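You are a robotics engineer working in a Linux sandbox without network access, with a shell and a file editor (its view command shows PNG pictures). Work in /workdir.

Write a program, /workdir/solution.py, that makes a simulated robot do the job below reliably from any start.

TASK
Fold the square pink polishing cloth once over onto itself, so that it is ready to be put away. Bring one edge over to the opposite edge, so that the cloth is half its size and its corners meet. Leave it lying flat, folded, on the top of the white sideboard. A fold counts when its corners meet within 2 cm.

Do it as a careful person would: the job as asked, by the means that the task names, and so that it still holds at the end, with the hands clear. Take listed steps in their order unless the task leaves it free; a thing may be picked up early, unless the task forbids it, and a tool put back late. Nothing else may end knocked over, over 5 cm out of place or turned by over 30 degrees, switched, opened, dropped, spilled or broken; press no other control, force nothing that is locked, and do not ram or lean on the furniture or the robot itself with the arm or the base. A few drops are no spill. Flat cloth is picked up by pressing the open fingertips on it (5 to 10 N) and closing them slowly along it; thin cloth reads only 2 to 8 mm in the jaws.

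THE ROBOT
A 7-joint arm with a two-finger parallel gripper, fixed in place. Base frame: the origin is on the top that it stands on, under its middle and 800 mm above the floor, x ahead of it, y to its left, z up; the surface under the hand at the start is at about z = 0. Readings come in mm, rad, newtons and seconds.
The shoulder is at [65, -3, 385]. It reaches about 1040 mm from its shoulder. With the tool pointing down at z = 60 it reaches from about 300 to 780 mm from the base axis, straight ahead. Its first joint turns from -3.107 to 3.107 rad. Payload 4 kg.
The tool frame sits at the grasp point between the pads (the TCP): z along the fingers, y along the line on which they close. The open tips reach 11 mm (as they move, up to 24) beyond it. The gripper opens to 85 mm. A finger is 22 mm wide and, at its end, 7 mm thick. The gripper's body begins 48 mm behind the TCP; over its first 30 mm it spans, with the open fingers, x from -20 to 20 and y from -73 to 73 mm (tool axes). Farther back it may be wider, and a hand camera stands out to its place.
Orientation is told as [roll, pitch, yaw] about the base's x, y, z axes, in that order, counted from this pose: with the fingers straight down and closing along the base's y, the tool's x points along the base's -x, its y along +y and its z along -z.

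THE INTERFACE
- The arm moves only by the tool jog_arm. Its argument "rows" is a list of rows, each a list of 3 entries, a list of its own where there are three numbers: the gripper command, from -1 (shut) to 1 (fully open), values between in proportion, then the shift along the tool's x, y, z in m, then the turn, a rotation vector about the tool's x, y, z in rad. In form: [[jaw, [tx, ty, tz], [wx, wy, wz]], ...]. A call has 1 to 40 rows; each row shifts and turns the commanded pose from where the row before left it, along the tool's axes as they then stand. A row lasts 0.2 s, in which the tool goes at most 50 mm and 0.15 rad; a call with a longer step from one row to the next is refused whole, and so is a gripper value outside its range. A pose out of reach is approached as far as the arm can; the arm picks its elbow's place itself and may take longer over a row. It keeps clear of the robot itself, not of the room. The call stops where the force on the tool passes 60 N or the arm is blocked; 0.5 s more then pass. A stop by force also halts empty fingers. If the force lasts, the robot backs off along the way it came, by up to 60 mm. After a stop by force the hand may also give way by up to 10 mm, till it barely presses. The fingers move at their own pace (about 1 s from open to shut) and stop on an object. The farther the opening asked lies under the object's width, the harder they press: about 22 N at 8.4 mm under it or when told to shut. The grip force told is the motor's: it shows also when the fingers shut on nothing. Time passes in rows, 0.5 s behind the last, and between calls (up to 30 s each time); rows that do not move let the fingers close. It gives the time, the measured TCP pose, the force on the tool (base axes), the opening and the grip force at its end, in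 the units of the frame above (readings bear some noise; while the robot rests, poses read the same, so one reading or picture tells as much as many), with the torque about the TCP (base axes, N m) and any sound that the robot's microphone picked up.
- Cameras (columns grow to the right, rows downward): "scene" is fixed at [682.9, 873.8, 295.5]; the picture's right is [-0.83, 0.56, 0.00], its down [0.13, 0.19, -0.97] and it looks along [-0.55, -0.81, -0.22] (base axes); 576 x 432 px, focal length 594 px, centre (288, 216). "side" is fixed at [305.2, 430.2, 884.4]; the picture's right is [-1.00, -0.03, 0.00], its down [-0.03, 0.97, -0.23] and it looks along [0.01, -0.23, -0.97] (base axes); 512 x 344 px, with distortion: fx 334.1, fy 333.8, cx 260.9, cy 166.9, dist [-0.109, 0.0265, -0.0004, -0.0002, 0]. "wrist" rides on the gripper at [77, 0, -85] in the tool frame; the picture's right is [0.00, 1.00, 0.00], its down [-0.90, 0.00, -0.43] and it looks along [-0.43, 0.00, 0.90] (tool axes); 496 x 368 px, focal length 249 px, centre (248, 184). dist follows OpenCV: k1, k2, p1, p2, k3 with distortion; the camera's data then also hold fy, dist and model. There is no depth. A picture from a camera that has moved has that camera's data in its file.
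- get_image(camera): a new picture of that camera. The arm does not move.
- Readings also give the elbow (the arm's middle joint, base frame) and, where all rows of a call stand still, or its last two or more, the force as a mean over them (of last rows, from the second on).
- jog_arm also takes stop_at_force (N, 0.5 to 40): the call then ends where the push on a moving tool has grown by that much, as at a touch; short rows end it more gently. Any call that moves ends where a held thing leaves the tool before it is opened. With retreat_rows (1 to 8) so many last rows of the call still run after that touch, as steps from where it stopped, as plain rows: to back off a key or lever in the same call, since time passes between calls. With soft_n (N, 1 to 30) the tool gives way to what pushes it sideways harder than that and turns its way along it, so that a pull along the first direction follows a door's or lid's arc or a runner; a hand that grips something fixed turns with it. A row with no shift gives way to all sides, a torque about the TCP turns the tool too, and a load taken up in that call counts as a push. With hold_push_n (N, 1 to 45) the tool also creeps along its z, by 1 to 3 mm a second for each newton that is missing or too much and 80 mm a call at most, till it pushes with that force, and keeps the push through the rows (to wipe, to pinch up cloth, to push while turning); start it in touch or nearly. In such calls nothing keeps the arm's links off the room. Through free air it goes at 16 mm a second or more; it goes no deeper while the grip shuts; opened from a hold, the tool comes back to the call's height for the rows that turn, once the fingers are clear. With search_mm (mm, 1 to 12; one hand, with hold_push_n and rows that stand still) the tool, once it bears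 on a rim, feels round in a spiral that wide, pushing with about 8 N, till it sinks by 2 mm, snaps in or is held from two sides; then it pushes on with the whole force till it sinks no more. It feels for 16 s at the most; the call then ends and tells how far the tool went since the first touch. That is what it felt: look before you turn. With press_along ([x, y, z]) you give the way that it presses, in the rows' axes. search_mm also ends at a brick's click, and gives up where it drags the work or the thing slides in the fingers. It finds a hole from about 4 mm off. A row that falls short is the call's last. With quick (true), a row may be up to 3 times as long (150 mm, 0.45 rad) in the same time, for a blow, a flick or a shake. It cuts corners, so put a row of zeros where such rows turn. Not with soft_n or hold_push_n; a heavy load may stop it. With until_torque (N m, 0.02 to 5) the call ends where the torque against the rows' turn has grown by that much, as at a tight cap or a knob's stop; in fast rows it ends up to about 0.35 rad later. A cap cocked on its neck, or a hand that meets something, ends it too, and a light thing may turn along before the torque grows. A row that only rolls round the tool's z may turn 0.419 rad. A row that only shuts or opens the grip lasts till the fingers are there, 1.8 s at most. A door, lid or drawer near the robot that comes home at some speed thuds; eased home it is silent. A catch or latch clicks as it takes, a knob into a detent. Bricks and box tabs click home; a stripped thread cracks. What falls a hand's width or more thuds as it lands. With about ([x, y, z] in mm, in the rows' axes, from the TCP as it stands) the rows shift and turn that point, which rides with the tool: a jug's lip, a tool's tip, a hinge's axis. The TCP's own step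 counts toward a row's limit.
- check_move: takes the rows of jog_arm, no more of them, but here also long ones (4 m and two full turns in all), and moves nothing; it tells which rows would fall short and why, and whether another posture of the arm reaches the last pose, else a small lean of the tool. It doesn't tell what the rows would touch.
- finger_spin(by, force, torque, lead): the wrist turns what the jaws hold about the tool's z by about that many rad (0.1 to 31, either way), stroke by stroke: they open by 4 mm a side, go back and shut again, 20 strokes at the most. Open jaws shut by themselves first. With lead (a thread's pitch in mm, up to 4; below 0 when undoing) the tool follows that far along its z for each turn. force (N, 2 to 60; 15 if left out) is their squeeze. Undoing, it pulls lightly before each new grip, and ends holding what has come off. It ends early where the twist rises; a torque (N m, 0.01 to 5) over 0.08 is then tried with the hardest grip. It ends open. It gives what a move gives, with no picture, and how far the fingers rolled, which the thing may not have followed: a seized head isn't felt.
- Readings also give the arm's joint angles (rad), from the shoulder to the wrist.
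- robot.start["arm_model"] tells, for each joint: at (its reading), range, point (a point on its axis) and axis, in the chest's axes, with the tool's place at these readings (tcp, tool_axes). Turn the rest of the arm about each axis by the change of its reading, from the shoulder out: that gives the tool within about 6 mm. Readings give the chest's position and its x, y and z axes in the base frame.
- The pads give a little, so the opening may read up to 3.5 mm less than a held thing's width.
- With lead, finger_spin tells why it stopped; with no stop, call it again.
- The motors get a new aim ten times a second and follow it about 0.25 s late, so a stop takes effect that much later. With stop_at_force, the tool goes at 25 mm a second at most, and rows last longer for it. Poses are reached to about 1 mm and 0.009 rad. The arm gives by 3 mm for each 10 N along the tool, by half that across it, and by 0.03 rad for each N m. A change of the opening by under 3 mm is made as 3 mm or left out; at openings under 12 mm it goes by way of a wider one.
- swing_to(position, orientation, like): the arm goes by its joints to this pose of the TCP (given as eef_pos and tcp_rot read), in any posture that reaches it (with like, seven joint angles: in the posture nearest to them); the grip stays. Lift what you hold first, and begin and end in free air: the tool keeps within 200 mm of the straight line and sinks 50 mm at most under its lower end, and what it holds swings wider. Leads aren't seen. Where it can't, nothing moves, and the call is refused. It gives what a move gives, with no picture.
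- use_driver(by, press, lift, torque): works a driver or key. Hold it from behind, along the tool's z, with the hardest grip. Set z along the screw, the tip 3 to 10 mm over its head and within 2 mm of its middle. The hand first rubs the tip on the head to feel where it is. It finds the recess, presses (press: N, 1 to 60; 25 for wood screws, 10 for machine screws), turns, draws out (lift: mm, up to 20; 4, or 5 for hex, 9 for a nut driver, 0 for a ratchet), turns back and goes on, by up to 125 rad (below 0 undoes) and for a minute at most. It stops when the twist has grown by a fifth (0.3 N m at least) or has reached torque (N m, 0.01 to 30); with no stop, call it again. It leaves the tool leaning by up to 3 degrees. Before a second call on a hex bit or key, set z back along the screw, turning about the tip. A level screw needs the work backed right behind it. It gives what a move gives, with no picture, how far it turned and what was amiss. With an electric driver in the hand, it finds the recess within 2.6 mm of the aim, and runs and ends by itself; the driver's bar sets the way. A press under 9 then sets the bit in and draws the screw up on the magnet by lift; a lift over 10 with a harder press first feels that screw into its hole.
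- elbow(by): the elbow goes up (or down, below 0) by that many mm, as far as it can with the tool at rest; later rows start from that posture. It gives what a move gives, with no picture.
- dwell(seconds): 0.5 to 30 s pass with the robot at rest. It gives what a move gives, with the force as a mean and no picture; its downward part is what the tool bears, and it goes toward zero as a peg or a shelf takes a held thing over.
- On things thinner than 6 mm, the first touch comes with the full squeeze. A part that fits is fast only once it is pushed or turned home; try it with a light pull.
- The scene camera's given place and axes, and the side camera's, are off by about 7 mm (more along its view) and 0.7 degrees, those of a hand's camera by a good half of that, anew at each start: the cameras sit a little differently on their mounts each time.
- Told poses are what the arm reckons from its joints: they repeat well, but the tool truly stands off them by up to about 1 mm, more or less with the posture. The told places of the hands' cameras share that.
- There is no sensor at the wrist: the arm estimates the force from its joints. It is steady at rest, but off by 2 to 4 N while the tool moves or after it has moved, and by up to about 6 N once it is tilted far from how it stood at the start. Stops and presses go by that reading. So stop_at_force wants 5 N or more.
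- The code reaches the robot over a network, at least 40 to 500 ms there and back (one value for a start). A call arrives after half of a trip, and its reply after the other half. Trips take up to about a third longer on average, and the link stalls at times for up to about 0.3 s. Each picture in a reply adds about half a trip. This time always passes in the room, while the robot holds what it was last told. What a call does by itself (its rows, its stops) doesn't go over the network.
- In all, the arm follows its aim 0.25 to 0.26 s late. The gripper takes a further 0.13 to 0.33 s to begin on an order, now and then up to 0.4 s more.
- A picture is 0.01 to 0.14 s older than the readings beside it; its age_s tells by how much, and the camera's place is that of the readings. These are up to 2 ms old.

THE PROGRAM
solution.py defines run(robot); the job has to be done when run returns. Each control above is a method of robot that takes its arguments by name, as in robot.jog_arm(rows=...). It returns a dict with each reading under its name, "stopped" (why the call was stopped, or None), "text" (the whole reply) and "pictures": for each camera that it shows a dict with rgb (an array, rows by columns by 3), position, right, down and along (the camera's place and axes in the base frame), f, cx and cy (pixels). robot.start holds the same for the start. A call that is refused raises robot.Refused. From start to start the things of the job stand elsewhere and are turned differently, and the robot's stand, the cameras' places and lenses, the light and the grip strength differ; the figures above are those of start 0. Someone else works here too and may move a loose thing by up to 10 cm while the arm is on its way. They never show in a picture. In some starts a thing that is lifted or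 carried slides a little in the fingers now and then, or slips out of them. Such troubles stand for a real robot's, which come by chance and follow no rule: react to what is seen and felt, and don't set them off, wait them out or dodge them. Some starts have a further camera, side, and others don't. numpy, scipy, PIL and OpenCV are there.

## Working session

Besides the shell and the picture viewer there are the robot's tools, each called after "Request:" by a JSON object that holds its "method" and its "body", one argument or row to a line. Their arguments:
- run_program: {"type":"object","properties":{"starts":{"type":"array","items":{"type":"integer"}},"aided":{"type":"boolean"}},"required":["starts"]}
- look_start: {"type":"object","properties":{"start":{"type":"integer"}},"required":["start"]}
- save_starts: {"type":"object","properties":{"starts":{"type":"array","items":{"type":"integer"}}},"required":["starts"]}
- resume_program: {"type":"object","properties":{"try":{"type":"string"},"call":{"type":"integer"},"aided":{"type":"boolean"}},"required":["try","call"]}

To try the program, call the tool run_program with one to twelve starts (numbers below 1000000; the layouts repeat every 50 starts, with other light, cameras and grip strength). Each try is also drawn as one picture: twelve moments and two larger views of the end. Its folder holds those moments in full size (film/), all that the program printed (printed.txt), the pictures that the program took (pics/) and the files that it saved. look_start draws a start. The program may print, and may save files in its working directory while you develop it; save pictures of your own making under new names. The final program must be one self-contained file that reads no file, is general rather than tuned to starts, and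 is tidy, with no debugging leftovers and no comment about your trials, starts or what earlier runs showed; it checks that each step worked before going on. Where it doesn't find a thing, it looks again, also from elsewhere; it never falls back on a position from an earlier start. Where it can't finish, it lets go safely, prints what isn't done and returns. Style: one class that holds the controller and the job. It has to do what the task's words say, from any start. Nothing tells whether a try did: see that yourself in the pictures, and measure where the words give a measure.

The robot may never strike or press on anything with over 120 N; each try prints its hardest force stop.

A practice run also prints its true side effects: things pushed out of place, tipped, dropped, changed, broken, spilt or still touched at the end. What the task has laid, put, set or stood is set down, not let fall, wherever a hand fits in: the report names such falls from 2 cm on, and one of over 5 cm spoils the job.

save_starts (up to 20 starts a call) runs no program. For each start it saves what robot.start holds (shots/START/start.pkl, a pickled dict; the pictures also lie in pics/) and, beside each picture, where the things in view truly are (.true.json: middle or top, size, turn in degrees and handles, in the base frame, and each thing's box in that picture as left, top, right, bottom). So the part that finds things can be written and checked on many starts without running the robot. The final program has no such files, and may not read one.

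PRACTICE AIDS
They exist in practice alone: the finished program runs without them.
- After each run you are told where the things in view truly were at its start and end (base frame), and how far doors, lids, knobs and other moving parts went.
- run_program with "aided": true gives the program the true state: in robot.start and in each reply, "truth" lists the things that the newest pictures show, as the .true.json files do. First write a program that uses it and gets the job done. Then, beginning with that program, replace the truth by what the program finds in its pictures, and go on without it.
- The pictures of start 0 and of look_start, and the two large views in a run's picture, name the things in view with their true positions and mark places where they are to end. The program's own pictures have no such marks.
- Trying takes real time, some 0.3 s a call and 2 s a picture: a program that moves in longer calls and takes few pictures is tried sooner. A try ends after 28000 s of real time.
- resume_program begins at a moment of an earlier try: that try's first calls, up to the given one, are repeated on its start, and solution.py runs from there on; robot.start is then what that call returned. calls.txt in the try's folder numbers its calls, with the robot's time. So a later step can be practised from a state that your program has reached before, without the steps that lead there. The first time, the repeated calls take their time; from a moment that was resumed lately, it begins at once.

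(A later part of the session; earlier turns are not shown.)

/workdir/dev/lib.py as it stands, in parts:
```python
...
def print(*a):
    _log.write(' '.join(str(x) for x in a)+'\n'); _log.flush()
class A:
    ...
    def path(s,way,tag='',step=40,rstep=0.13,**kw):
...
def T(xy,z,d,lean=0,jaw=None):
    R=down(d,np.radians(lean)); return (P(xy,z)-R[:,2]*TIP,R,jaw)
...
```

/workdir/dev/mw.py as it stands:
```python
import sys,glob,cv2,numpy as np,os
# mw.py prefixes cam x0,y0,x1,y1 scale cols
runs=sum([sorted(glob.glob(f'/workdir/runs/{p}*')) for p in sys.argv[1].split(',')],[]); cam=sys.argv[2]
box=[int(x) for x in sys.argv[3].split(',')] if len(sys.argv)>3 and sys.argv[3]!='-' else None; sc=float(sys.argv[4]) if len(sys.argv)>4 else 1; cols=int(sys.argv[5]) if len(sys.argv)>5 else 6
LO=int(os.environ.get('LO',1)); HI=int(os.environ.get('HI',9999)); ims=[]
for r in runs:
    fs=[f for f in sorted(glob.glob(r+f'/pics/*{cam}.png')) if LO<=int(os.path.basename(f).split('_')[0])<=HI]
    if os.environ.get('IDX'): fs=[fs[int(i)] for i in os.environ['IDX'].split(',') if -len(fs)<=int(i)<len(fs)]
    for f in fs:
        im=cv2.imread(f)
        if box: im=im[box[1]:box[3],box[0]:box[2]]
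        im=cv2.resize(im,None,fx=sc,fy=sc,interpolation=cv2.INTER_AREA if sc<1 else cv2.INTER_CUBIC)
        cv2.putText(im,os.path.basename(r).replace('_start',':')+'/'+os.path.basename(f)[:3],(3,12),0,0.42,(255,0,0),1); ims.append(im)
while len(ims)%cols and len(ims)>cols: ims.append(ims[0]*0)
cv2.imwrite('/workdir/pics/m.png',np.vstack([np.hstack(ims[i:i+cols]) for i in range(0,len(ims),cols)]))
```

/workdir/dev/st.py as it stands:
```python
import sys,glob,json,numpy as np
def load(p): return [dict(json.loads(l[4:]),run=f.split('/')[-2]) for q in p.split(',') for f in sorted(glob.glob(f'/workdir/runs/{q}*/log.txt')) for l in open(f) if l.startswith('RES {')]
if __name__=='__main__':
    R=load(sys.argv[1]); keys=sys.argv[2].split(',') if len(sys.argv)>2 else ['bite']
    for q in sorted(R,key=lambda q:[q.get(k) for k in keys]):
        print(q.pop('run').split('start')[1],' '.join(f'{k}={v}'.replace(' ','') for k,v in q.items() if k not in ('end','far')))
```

Request:
{"method": "run_program", "body": {
  "starts": [1,51,101,151],
  "aided": true
}}

```text
start 1: the program ran to its end; ended at 219 s after 210 calls; force stops 0; side effects: none; picture: runs/019_start1/film.png
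truly, at the start (base frame, mm): polishing cloth middle [474.0, 344.0, 1.0], its own corners [[467.0, 519.0, 1.0], [304.0, 345.0, 1.0], [479.0, 178.0, 1.0], [642.0, 352.0, 1.0]], 100% lying open; sideboard top top [441.0, 337.0, 0.0], turned -135.0 degrees; top sideboard drawer middle [394.0, 383.0, -170.0], slid to 0.0 (shut 0.0, open 308.0); second right findings cabinet drawer middle [735.0, 474.0, 175.0], slid to 0.0 (shut 0.0, open 125.0); top right findings cabinet drawer middle [735.0, 474.0, 248.0], slid to 0.0 (shut 0.0, open 125.0); third right findings cabinet drawer middle [735.0, 474.0, 102.0], slid to 0.0 (shut 0.0, open 125.0)
truly, at the end (base frame, mm): polishing cloth middle [392.0, 381.0, 1.0], its own corners [[385.0, 556.0, 1.0], [226.0, 377.0, 1.0], [392.0, 217.0, 1.0], [559.0, 388.0, 1.0]], 100% lying open; sideboard top top [441.0, 337.0, 0.0], turned -135.0 degrees; top sideboard drawer middle [394.0, 383.0, -170.0], slid to 0.0 (shut 0.0, open 308.0); bottom right findings cabinet drawer middle [735.0, 474.0, 29.0], slid to 0.0 (shut 0.0, open 125.0); third right findings cabinet drawer middle [735.0, 474.0, 102.0], slid to 0.0 (shut 0.0, open 125.0)
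truly, parts that move: top sideboard drawer slides from 0 (shut) to 308 (open) mm: 0 at the start, 0 to 0 on the way, 0 at the end; second right findings cabinet drawer slides from 0 (shut) to 125 (open) mm: 0 at the start, 0 to 0 on the way, 0 at the end; top right findings cabinet drawer slides from 0 (shut) to 125 (open) mm: 0 at the start, 0 to 0 on the way, 0 at the end; third right findings cabinet drawer slides from 0 (shut) to 125 (open) mm: 0 at the start, 0 to 0 on the way, 0 at the end; bottom right findings cabinet drawer slides from 0 (shut) to 125 (open) mm: 0 at the start, 0 to 0 on the way, 0 at the end; third third findings cabinet drawer slides from 0 (shut) to 125 (open) mm: 0 at the start, 0 to 0 on the way, 0 at the end; second third findings cabinet drawer slides from 0 (shut) to 125 (open) mm: 0 at the start, 0 to 0 on the way, 0 at the end; bottom third findings cabinet drawer slides from 0 (shut) to 125 (open) mm: 0 at the start, 0 to 0 on the way, 0 at the end

start 51: the program ran to its end; ended at 288 s after 212 calls; force stops 0; side effects: none; picture: runs/019_start51/film.png
truly, at the start (base frame, mm): polishing cloth middle [474.0, 344.0, 1.0], its own corners [[467.0, 519.0, 1.0], [304.0, 345.0, 1.0], [479.0, 178.0, 1.0], [642.0, 352.0, 1.0]], 100% lying open; sideboard top top [441.0, 337.0, 0.0], turned -135.0 degrees
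truly, at the end (base frame, mm): polishing cloth middle [367.0, 361.0, 1.0], its own corners [[366.0, 536.0, 1.0], [205.0, 358.0, 1.0], [361.0, 197.0, 1.0], [534.0, 362.0, 1.0]], 98% lying open; sideboard top top [441.0, 337.0, 0.0], turned -135.0 degrees; top sideboard drawer middle [394.0, 383.0, -170.0], slid to 0.0 (shut 0.0, open 308.0)
truly, parts that move: top sideboard drawer slides from 0 (shut) to 308 (open) mm: 0 at the start, 0 to 0 on the way, 0 at the end; second right findings cabinet drawer slides from 0 (shut) to 125 (open) mm: 0 at the start, 0 to 0 on the way, 0 at the end; top right findings cabinet drawer slides from 0 (shut) to 125 (open) mm: 0 at the start, 0 to 0 on the way, 0 at the end; middle sideboard drawer slides from 0 (shut) to 308 (open) mm: 0 at the start, 0 to 0 on the way, 0 at the end

start 101: the program ran to its end; ended at 211 s after 211 calls; force stops 0; side effects: none; picture: runs/019_start101/film.png
truly, at the start (base frame, mm): polishing cloth middle [474.0, 344.0, 1.0], its own corners [[467.0, 519.0, 1.0], [304.0, 345.0, 1.0], [479.0, 178.0, 1.0], [642.0, 352.0, 1.0]], 100% lying open; sideboard top top [441.0, 337.0, 0.0], turned -135.0 degrees; top sideboard drawer middle [394.0, 383.0, -170.0], slid to 0.0 (shut 0.0, open 308.0)
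truly, at the end (base frame, mm): polishing cloth middle [378.0, 356.0, 2.0], its own corners [[339.0, 526.0, 1.0], [217.0, 320.0, 1.0], [404.0, 197.0, 1.0], [541.0, 392.0, 1.0]], 98% lying open; sideboard top top [441.0, 337.0, 0.0], turned -135.0 degrees; top sideboard drawer middle [394.0, 383.0, -170.0], slid to 0.0 (shut 0.0, open 308.0); bottom right findings cabinet drawer middle [735.0, 474.0, 29.0], slid to 0.0 (shut 0.0, open 125.0); third right findings cabinet drawer middle [735.0, 474.0, 102.0], slid to 0.0 (shut 0.0, open 125.0)
truly, parts that move: top sideboard drawer slides from 0 (shut) to 308 (open) mm: 0 at the start, 0 to 0 on the way, 0 at the end; third right findings cabinet drawer slides from 0 (shut) to 125 (open) mm: 0 at the start, 0 to 0 on the way, 0 at the end; second right findings cabinet drawer slides from 0 (shut) to 125 (open) mm: 0 at the start, 0 to 0 on the way, 0 at the end; bottom right findings cabinet drawer slides from 0 (shut) to 125 (open) mm: 0 at the start, 0 to 0 on the way, 0 at the end; top right findings cabinet drawer slides from 0 (shut) to 125 (open) mm: 0 at the start, 0 to 0 on the way, 0 at the end; third third findings cabinet drawer slides from 0 (shut) to 125 (open) mm: 0 at the start, 0 to 0 on the way, 0 at the end; bottom third findings cabinet drawer slides from 0 (shut) to 125 (open) mm: 0 at the start, 0 to 0 on the way, 0 at the end

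start 151: the program ran to its end; ended at 208 s after 210 calls; force stops 0; side effects: none; picture: runs/019_start151/film.png
truly, at the start (base frame, mm): polishing cloth middle [474.0, 344.0, 1.0], its own corners [[467.0, 519.0, 1.0], [304.0, 345.0, 1.0], [479.0, 178.0, 1.0], [642.0, 352.0, 1.0]], 100% lying open; sideboard top top [441.0, 337.0, 0.0], turned -135.0 degrees
truly, at the end (base frame, mm): polishing cloth middle [384.0, 366.0, 1.0], its own corners [[356.0, 538.0, 1.0], [222.0, 340.0, 1.0], [399.0, 206.0, 1.0], [549.0, 392.0, 1.0]], 98% lying open; sideboard top top [441.0, 337.0, 0.0], turned -135.0 degrees; bottom right findings cabinet drawer middle [735.0, 473.0, 29.0], slid to 0.0 (shut 0.0, open 125.0); third right findings cabinet drawer middle [735.0, 473.0, 102.0], slid to 0.0 (shut 0.0, open 125.0)
truly, parts that move: top sideboard drawer slides from 0 (shut) to 308 (open) mm: 0 at the start, 0 to 0 on the way, 0 at the end; third right findings cabinet drawer slides from 0 (shut) to 125 (open) mm: 0 at the start, 0 to 0 on the way, 0 at the end; second right findings cabinet drawer slides from 0 (shut) to 125 (open) mm: 0 at the start, 0 to 0 on the way, 0 at the end; bottom right findings cabinet drawer slides from 0 (shut) to 125 (open) mm: 0 at the start, 0 to 0 on the way, 0 at the end; top right findings cabinet drawer slides from 0 (shut) to 125 (open) mm: 0 at the start, 0 to 0 on the way, 0 at the end; third third findings cabinet drawer slides from 0 (shut) to 125 (open) mm: 0 at the start, 0 to 0 on the way, 0 at the end; second third findings cabinet drawer slides from 0 (shut) to 125 (open) mm: 0 at the start, 0 to 0 on the way, 0 at the end; bottom third findings cabinet drawer slides from 0 (shut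) to 125 (open) mm: 0 at the start, 0 to 0 on the way, 0 at the end
```

```bash
cd /workdir; cat > dev/an2.py <<'EOF'
import sys; sys.path.insert(0,'dev')
from st import *
R=load(sys.argv[1])
for q in R:
    if q['base']: print(q['run'][9:],q['t'],q['bite'],q['off'],q['w'],q['pre'],q['A'],q['far'])
R=[q for q in R if not q['base']]
keys=['s','l','h','lean','yaw','tilt']; keys=keys+['f'+k for k in keys]+['t']
ks=sorted({q['run'] for q in R})
X=np.array([q['way'][-1]+[a-b/2 for a,b in zip(q['way'][0],q['way'][-1])]+[q['t']]+[q['run']==j for j in ks] for q in R],float); sd=X[:,:len(keys)].std(0)+1e-9; X[:,:len(keys)]=(X[:,:len(keys)]-X[:,:len(keys)].mean(0))/sd
print('sd',sd.round(1))
for name,y in (('easy z',[q['A'][0][2] for q in R]),('hard z',[q['A'][1][2] for q in R]),('hard in',[q['A'][1][1]-q['pre'][1][1]-q['way'][-1][1] for q in R])):
    y=np.array(y,float); b,*_=np.linalg.lstsq(X,y,rcond=None); r=y-X@b; se=np.sqrt(np.diag(np.linalg.pinv(X.T@X))*r.var()*len(y)/(len(y)-X.shape[1]))
    print(name,len(y),'mean %.1f'%y.mean(),' '.join(f'{k}:{b[i]:.1f}' for i,k in enumerate(keys)),'se %.1f'%se[2],b[len(keys):].round())
for q in sorted(R,key=lambda q:-min(q['A'][0][2],q['A'][1][2]))[:14]: print(q['run'][9:],q['t'],q['way'],q['A'])
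EOF
python3 dev/an2.py 019; for f in runs/019_start*/log.txt; do grep "elbow v" $f | awk '{print $3}' | sort -n | head -1; done
```

```text
1 0 20.9 -0.9 1.4 [[-12, -116, 1], [-12, 119, 1], 9.0] [[-10, -113, 11], [-7, 115, 21]] 227
1 8 20.9 -0.9 1.4 [[-16, -110, 1], [-17, 118, 1], 9.0] [[-13, -110, 15], [-13, 113, 18]] 223
1 16 20.9 -0.9 1.4 [[-14, -117, 1], [-15, 117, 1], 9.0] [[-10, -113, 21], [-13, 112, 8]] 225
1 24 20.9 -0.9 1.4 [[-19, -110, 1], [-19, 118, 1], 11.0] [[-15, -107, 10], [-19, 110, 1]] 219
1 32 20.9 -0.9 1.4 [[-14, -114, 1], [-15, 115, 1], 12.0] [[-13, -110, 10], [-13, 108, 1]] 226
1 40 20.9 -0.9 1.4 [[-17, -114, 1], [-17, 115, 1], 13.0] [[-14, -111, 13], [-16, 107, 5]] 222
1 48 20.9 -0.9 1.4 [[-17, -113, 1], [-16, 114, 1], 11.0] [[-14, -111, 15], [-15, 109, 5]] 224
101 0 21.1 2.7 1.5 [[-10, -120, 1], [-10, 116, 1], 9.0] [[-10, -116, 11], [-9, 111, 14]] 229
101 8 21.1 2.7 1.5 [[-13, -118, 1], [-14, 114, 1], 9.0] [[-9, -116, 18], [-13, 105, 1]] 226
101 16 21.1 2.7 1.5 [[-28, -109, 1], [-29, 108, 1], 12.0] [[-26, -103, 8], [-27, 99, 1]] 211
101 24 21.1 2.7 1.5 [[-28, -119, 1], [-28, 104, 1], 12.0] [[-24, -115, 19], [-27, 98, 1]] 212
101 32 21.1 2.7 1.5 [[-39, -115, 1], [-42, 82, 1], 18.0] [[-34, -103, 1], [-38, 78, 1]] 199
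101 40 21.1 2.7 1.5 [[-42, -113, 1], [-43, 77, 1], 18.0] [[-36, -102, 1], [-40, 73, 1]] 197
101 48 21.1 2.7 1.5 [[-42, -128, 1], [-44, 85, 1], 19.0] [[-42, -128, 1], [-44, 85, 1]] 195
151 0 21.6 2.9 1.6 [[-12, -120, 1], [-12, 114, 1], 9.0] [[-7, -119, 20], [-12, 107, 1]] 227
151 8 21.6 2.9 1.6 [[-29, -116, 1], [-29, 107, 1], 12.0] [[-24, -112, 21], [-27, 98, 1]] 211
151 16 21.6 2.9 1.6 [[-30, -114, 1], [-29, 109, 1], 12.0] [[-26, -112, 15], [-28, 96, 1]] 209
151 24 21.6 2.9 1.6 [[-30, -117, 1], [-31, 102, 1], 12.0] [[-26, -112, 18], [-28, 96, 1]] 210
151 32 21.6 2.9 1.6 [[-31, -117, 1], [-32, 93, 1], 16.0] [[-29, -108, 2], [-30, 88, 1]] 208
151 40 21.6 2.9 1.6 [[-33, -115, 1], [-33, 89, 1], 15.0] [[-28, -108, 1], [-33, 84, 1]] 205
151 48 21.6 2.9 1.6 [[-33, -116, 1], [-34, 91, 1], 15.0] [[-30, -107, 1], [-33, 84, 1]] 205
51 0 21.8 2.9 1.7 [[-13, -119, 1], [-13, 115, 1], 11.0] [[-8, -118, 20], [-10, 110, 18]] 226
51 8 21.8 2.9 1.7 [[-27, -115, 1], [-29, 109, 1], 12.0] [[-23, -113, 20], [-27, 98, 1]] 209
51 16 21.8 2.9 1.7 [[-29, -114, 1], [-29, 109, 1], 11.0] [[-22, -114, 20], [-28, 98, 1]] 209
51 24 21.8 2.9 1.7 [[-29, -114, 1], [-29, 109, 1], 11.0] [[-24, -114, 13], [-27, 98, 1]] 209
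51 32 21.8 2.9 1.7 [[-27, -118, 1], [-27, 106, 1], 11.0] [[-23, -117, 19], [-27, 97, 1]] 212
51 40 21.8 2.9 1.7 [[-31, -117, 4], [-30, 101, 1], 14.0] [[-26, -115, 18], [-28, 88, 1]] 208
51 48 21.8 2.9 1.7 [[-35, -109, 1], [-32, 96, 1], 17.0] [[-33, -105, 1], [-26, 83, 1]] 206
sd [ 6.3  5.9  5.2  8.1  7.9  8.9  3.1  1.3  4.1  7.   1.8  2.  13.8]
easy z 168 mean 9.1 s:1.3 l:3.3 h:2.0 lean:1.5 yaw:1.3 tilt:-1.9 fs:-1.5 fl:-1.0 fh:1.3 flean:1.1 fyaw:1.1 ftilt:0.2 t:-4.0 se 0.5 [10.  5.  6. 14.]
hard z 168 mean 1.2 s:0.1 l:-0.0 h:-0.1 lean:0.1 yaw:-0.3 tilt:-0.1 fs:-0.1 fl:0.1 fh:-0.0 flean:-0.1 fyaw:-0.1 ftilt:0.0 t:-0.1 se 0.1 [2. 1. 1. 1.]
hard in 168 mean -6.1 s:-2.2 l:0.6 h:-0.8 lean:-0.5 yaw:0.5 tilt:0.1 fs:-0.2 fl:0.3 fh:0.1 flean:-0.1 fyaw:0.1 ftilt:-0.2 t:0.6 se 0.2 [-6. -6. -5. -7.]
1 38 [[3.8, 0.4, 9.1, 19.6, -7.9, -1.9], [18, 2, 17, 30, -12, -5]] [[-14, -109, 14], [-16, 108, 7]]
1 1 [[16.0, -1.5, 8.7, 10.2, -2.8, -1.2], [18, -6, 25, 30, -9, -11]] [[-9, -117, 15], [-12, 103, 6]]
1 2 [[4.9, 1.0, 7.1, 14.1, 1.8, -8.9], [14, 3, 18, 31, 6, -15]] [[-4, -112, 33], [-11, 118, 4]]
1 13 [[6.6, 4.1, 8.8, 7.1, -4.7, 0.8], [8, 5, 18, 23, -10, 3]] [[-16, -111, 10], [-13, 118, 3]]
1 33 [[2.2, 0.8, 16.2, 24.9, -3.8, -5.8], [14, 3, 17, 31, -12, -8]] [[-13, -112, 14], [-13, 111, 3]]
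1 14 [[6.2, -1.6, 9.3, 23.7, -1.5, -3.5], [7, -2, 21, 29, -5, -5]] [[-13, -117, 3], [-17, 111, 2]]
1 21 [[10.0, -6.1, 5.9, 13.7, -5.1, 2.4], [18, -7, 25, 41, -6, 3]] [[-7, -121, 5], [-15, 103, 2]]
1 3 [[5.4, -0.7, 5.0, 3.9, -7.3, -0.5], [10, -4, 9, 38, -14, -3]] [[-10, -118, 1], [-12, 108, 10]]
1 4 [[0.0, -4.6, 11.3, 18.3, 4.5, -3.3], [0, -9, 10, 32, 12, -14]] [[-9, -124, 12], [-23, 106, 1]]
1 5 [[4.1, 0.0, 10.9, 4.7, 3.2, -0.4], [5, 0, 11, 32, 7, -1]] [[-14, -114, 10], [-15, 116, 1]]
1 6 [[0.9, -0.5, 12.3, 7.9, 1.1, 9.9], [1, -2, 20, 34, 3, 14]] [[-15, -117, 4], [-19, 109, 1]]
1 7 [[12.3, 4.7, 21.5, 31.8, 2.7, 7.4], [19, 9, 22, 39, 5, 14]] [[-12, -104, 25], [-9, 117, 1]]
1 9 [[14.1, 1.5, 15.8, 14.1, 5.3, 4.1], [16, 9, 24, 32, 8, 14]] [[-13, -104, 24], [-12, 117, 1]]
1 10 [[2.9, -0.5, 6.7, 13.2, -6.5, -0.8], [11, -1, 12, 23, -11, -1]] [[-16, -112, 1], [-17, 110, 3]]
-139
-222
-156
-193
```

```bash
cd /workdir; grep -l -i "overh\|front" dev/e[1-7].py; for i in 4 5; do echo "--- e$i"; cat dev/e$i.py; done; IDX=2 python3 dev/mw.py 016_start456,016_start256,016_start356,016_start406,016_start56,016_start556,016_start106,016_start206,016_start306,016_start506,016_start606,016_start156 wrist 200,130,300,250 3 6
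```

```text
dev/e6.py
--- e4
def run(robot):
    a=B(robot); a.frame(); u,v=a.u,a.v
    h={15:20,11:35,19:55}[which(robot)]; print('h',h)
    W=30
    m0=(a.cor('nf')+a.cor('nw'))/2; g=m0+u*(8-4)
    a.pinch(g,u,W); a.pic('wrist','scene')
    s0=a.loc(g)[0]
    for s,hh in [(15,min(h,30)),(45,h),(80,h),(120,h),(170,h),(215,6)]:
        a.go(P(a.W(s0+s,0),a.z0+hh),step=8,tag='c'); a.pic('scene')
    a.still([J(30)]*4,tag='open'); a.look()
--- e5
def run(robot):
    a=B(robot); a.frame(); u,v=a.u,a.v
    W=24
    for bite in (4,8,12,16):
        print('bite',bite)
        m0=(a.cor('nf')+a.cor('nw'))/2-7.5*u; g=m0+u*(bite-W/2)
        a.pinch(g,u,W); a.pic('wrist')
        a.go(P(g+u*15,a.z0+22),step=8,tag='c'); a.pic('wrist','scene')
        a.go(P(g+u*45,a.z0+30),step=8,tag='c'); a.pic('scene')
        a.path([(P(g+u*15,a.z0+22),None),(P(g,a.z0+5),None),(P(g+u*5,a.z0+3),None)],step=8); a.still([J(24)]*4); a.go(P(g,70)); a.pic('scene')
```

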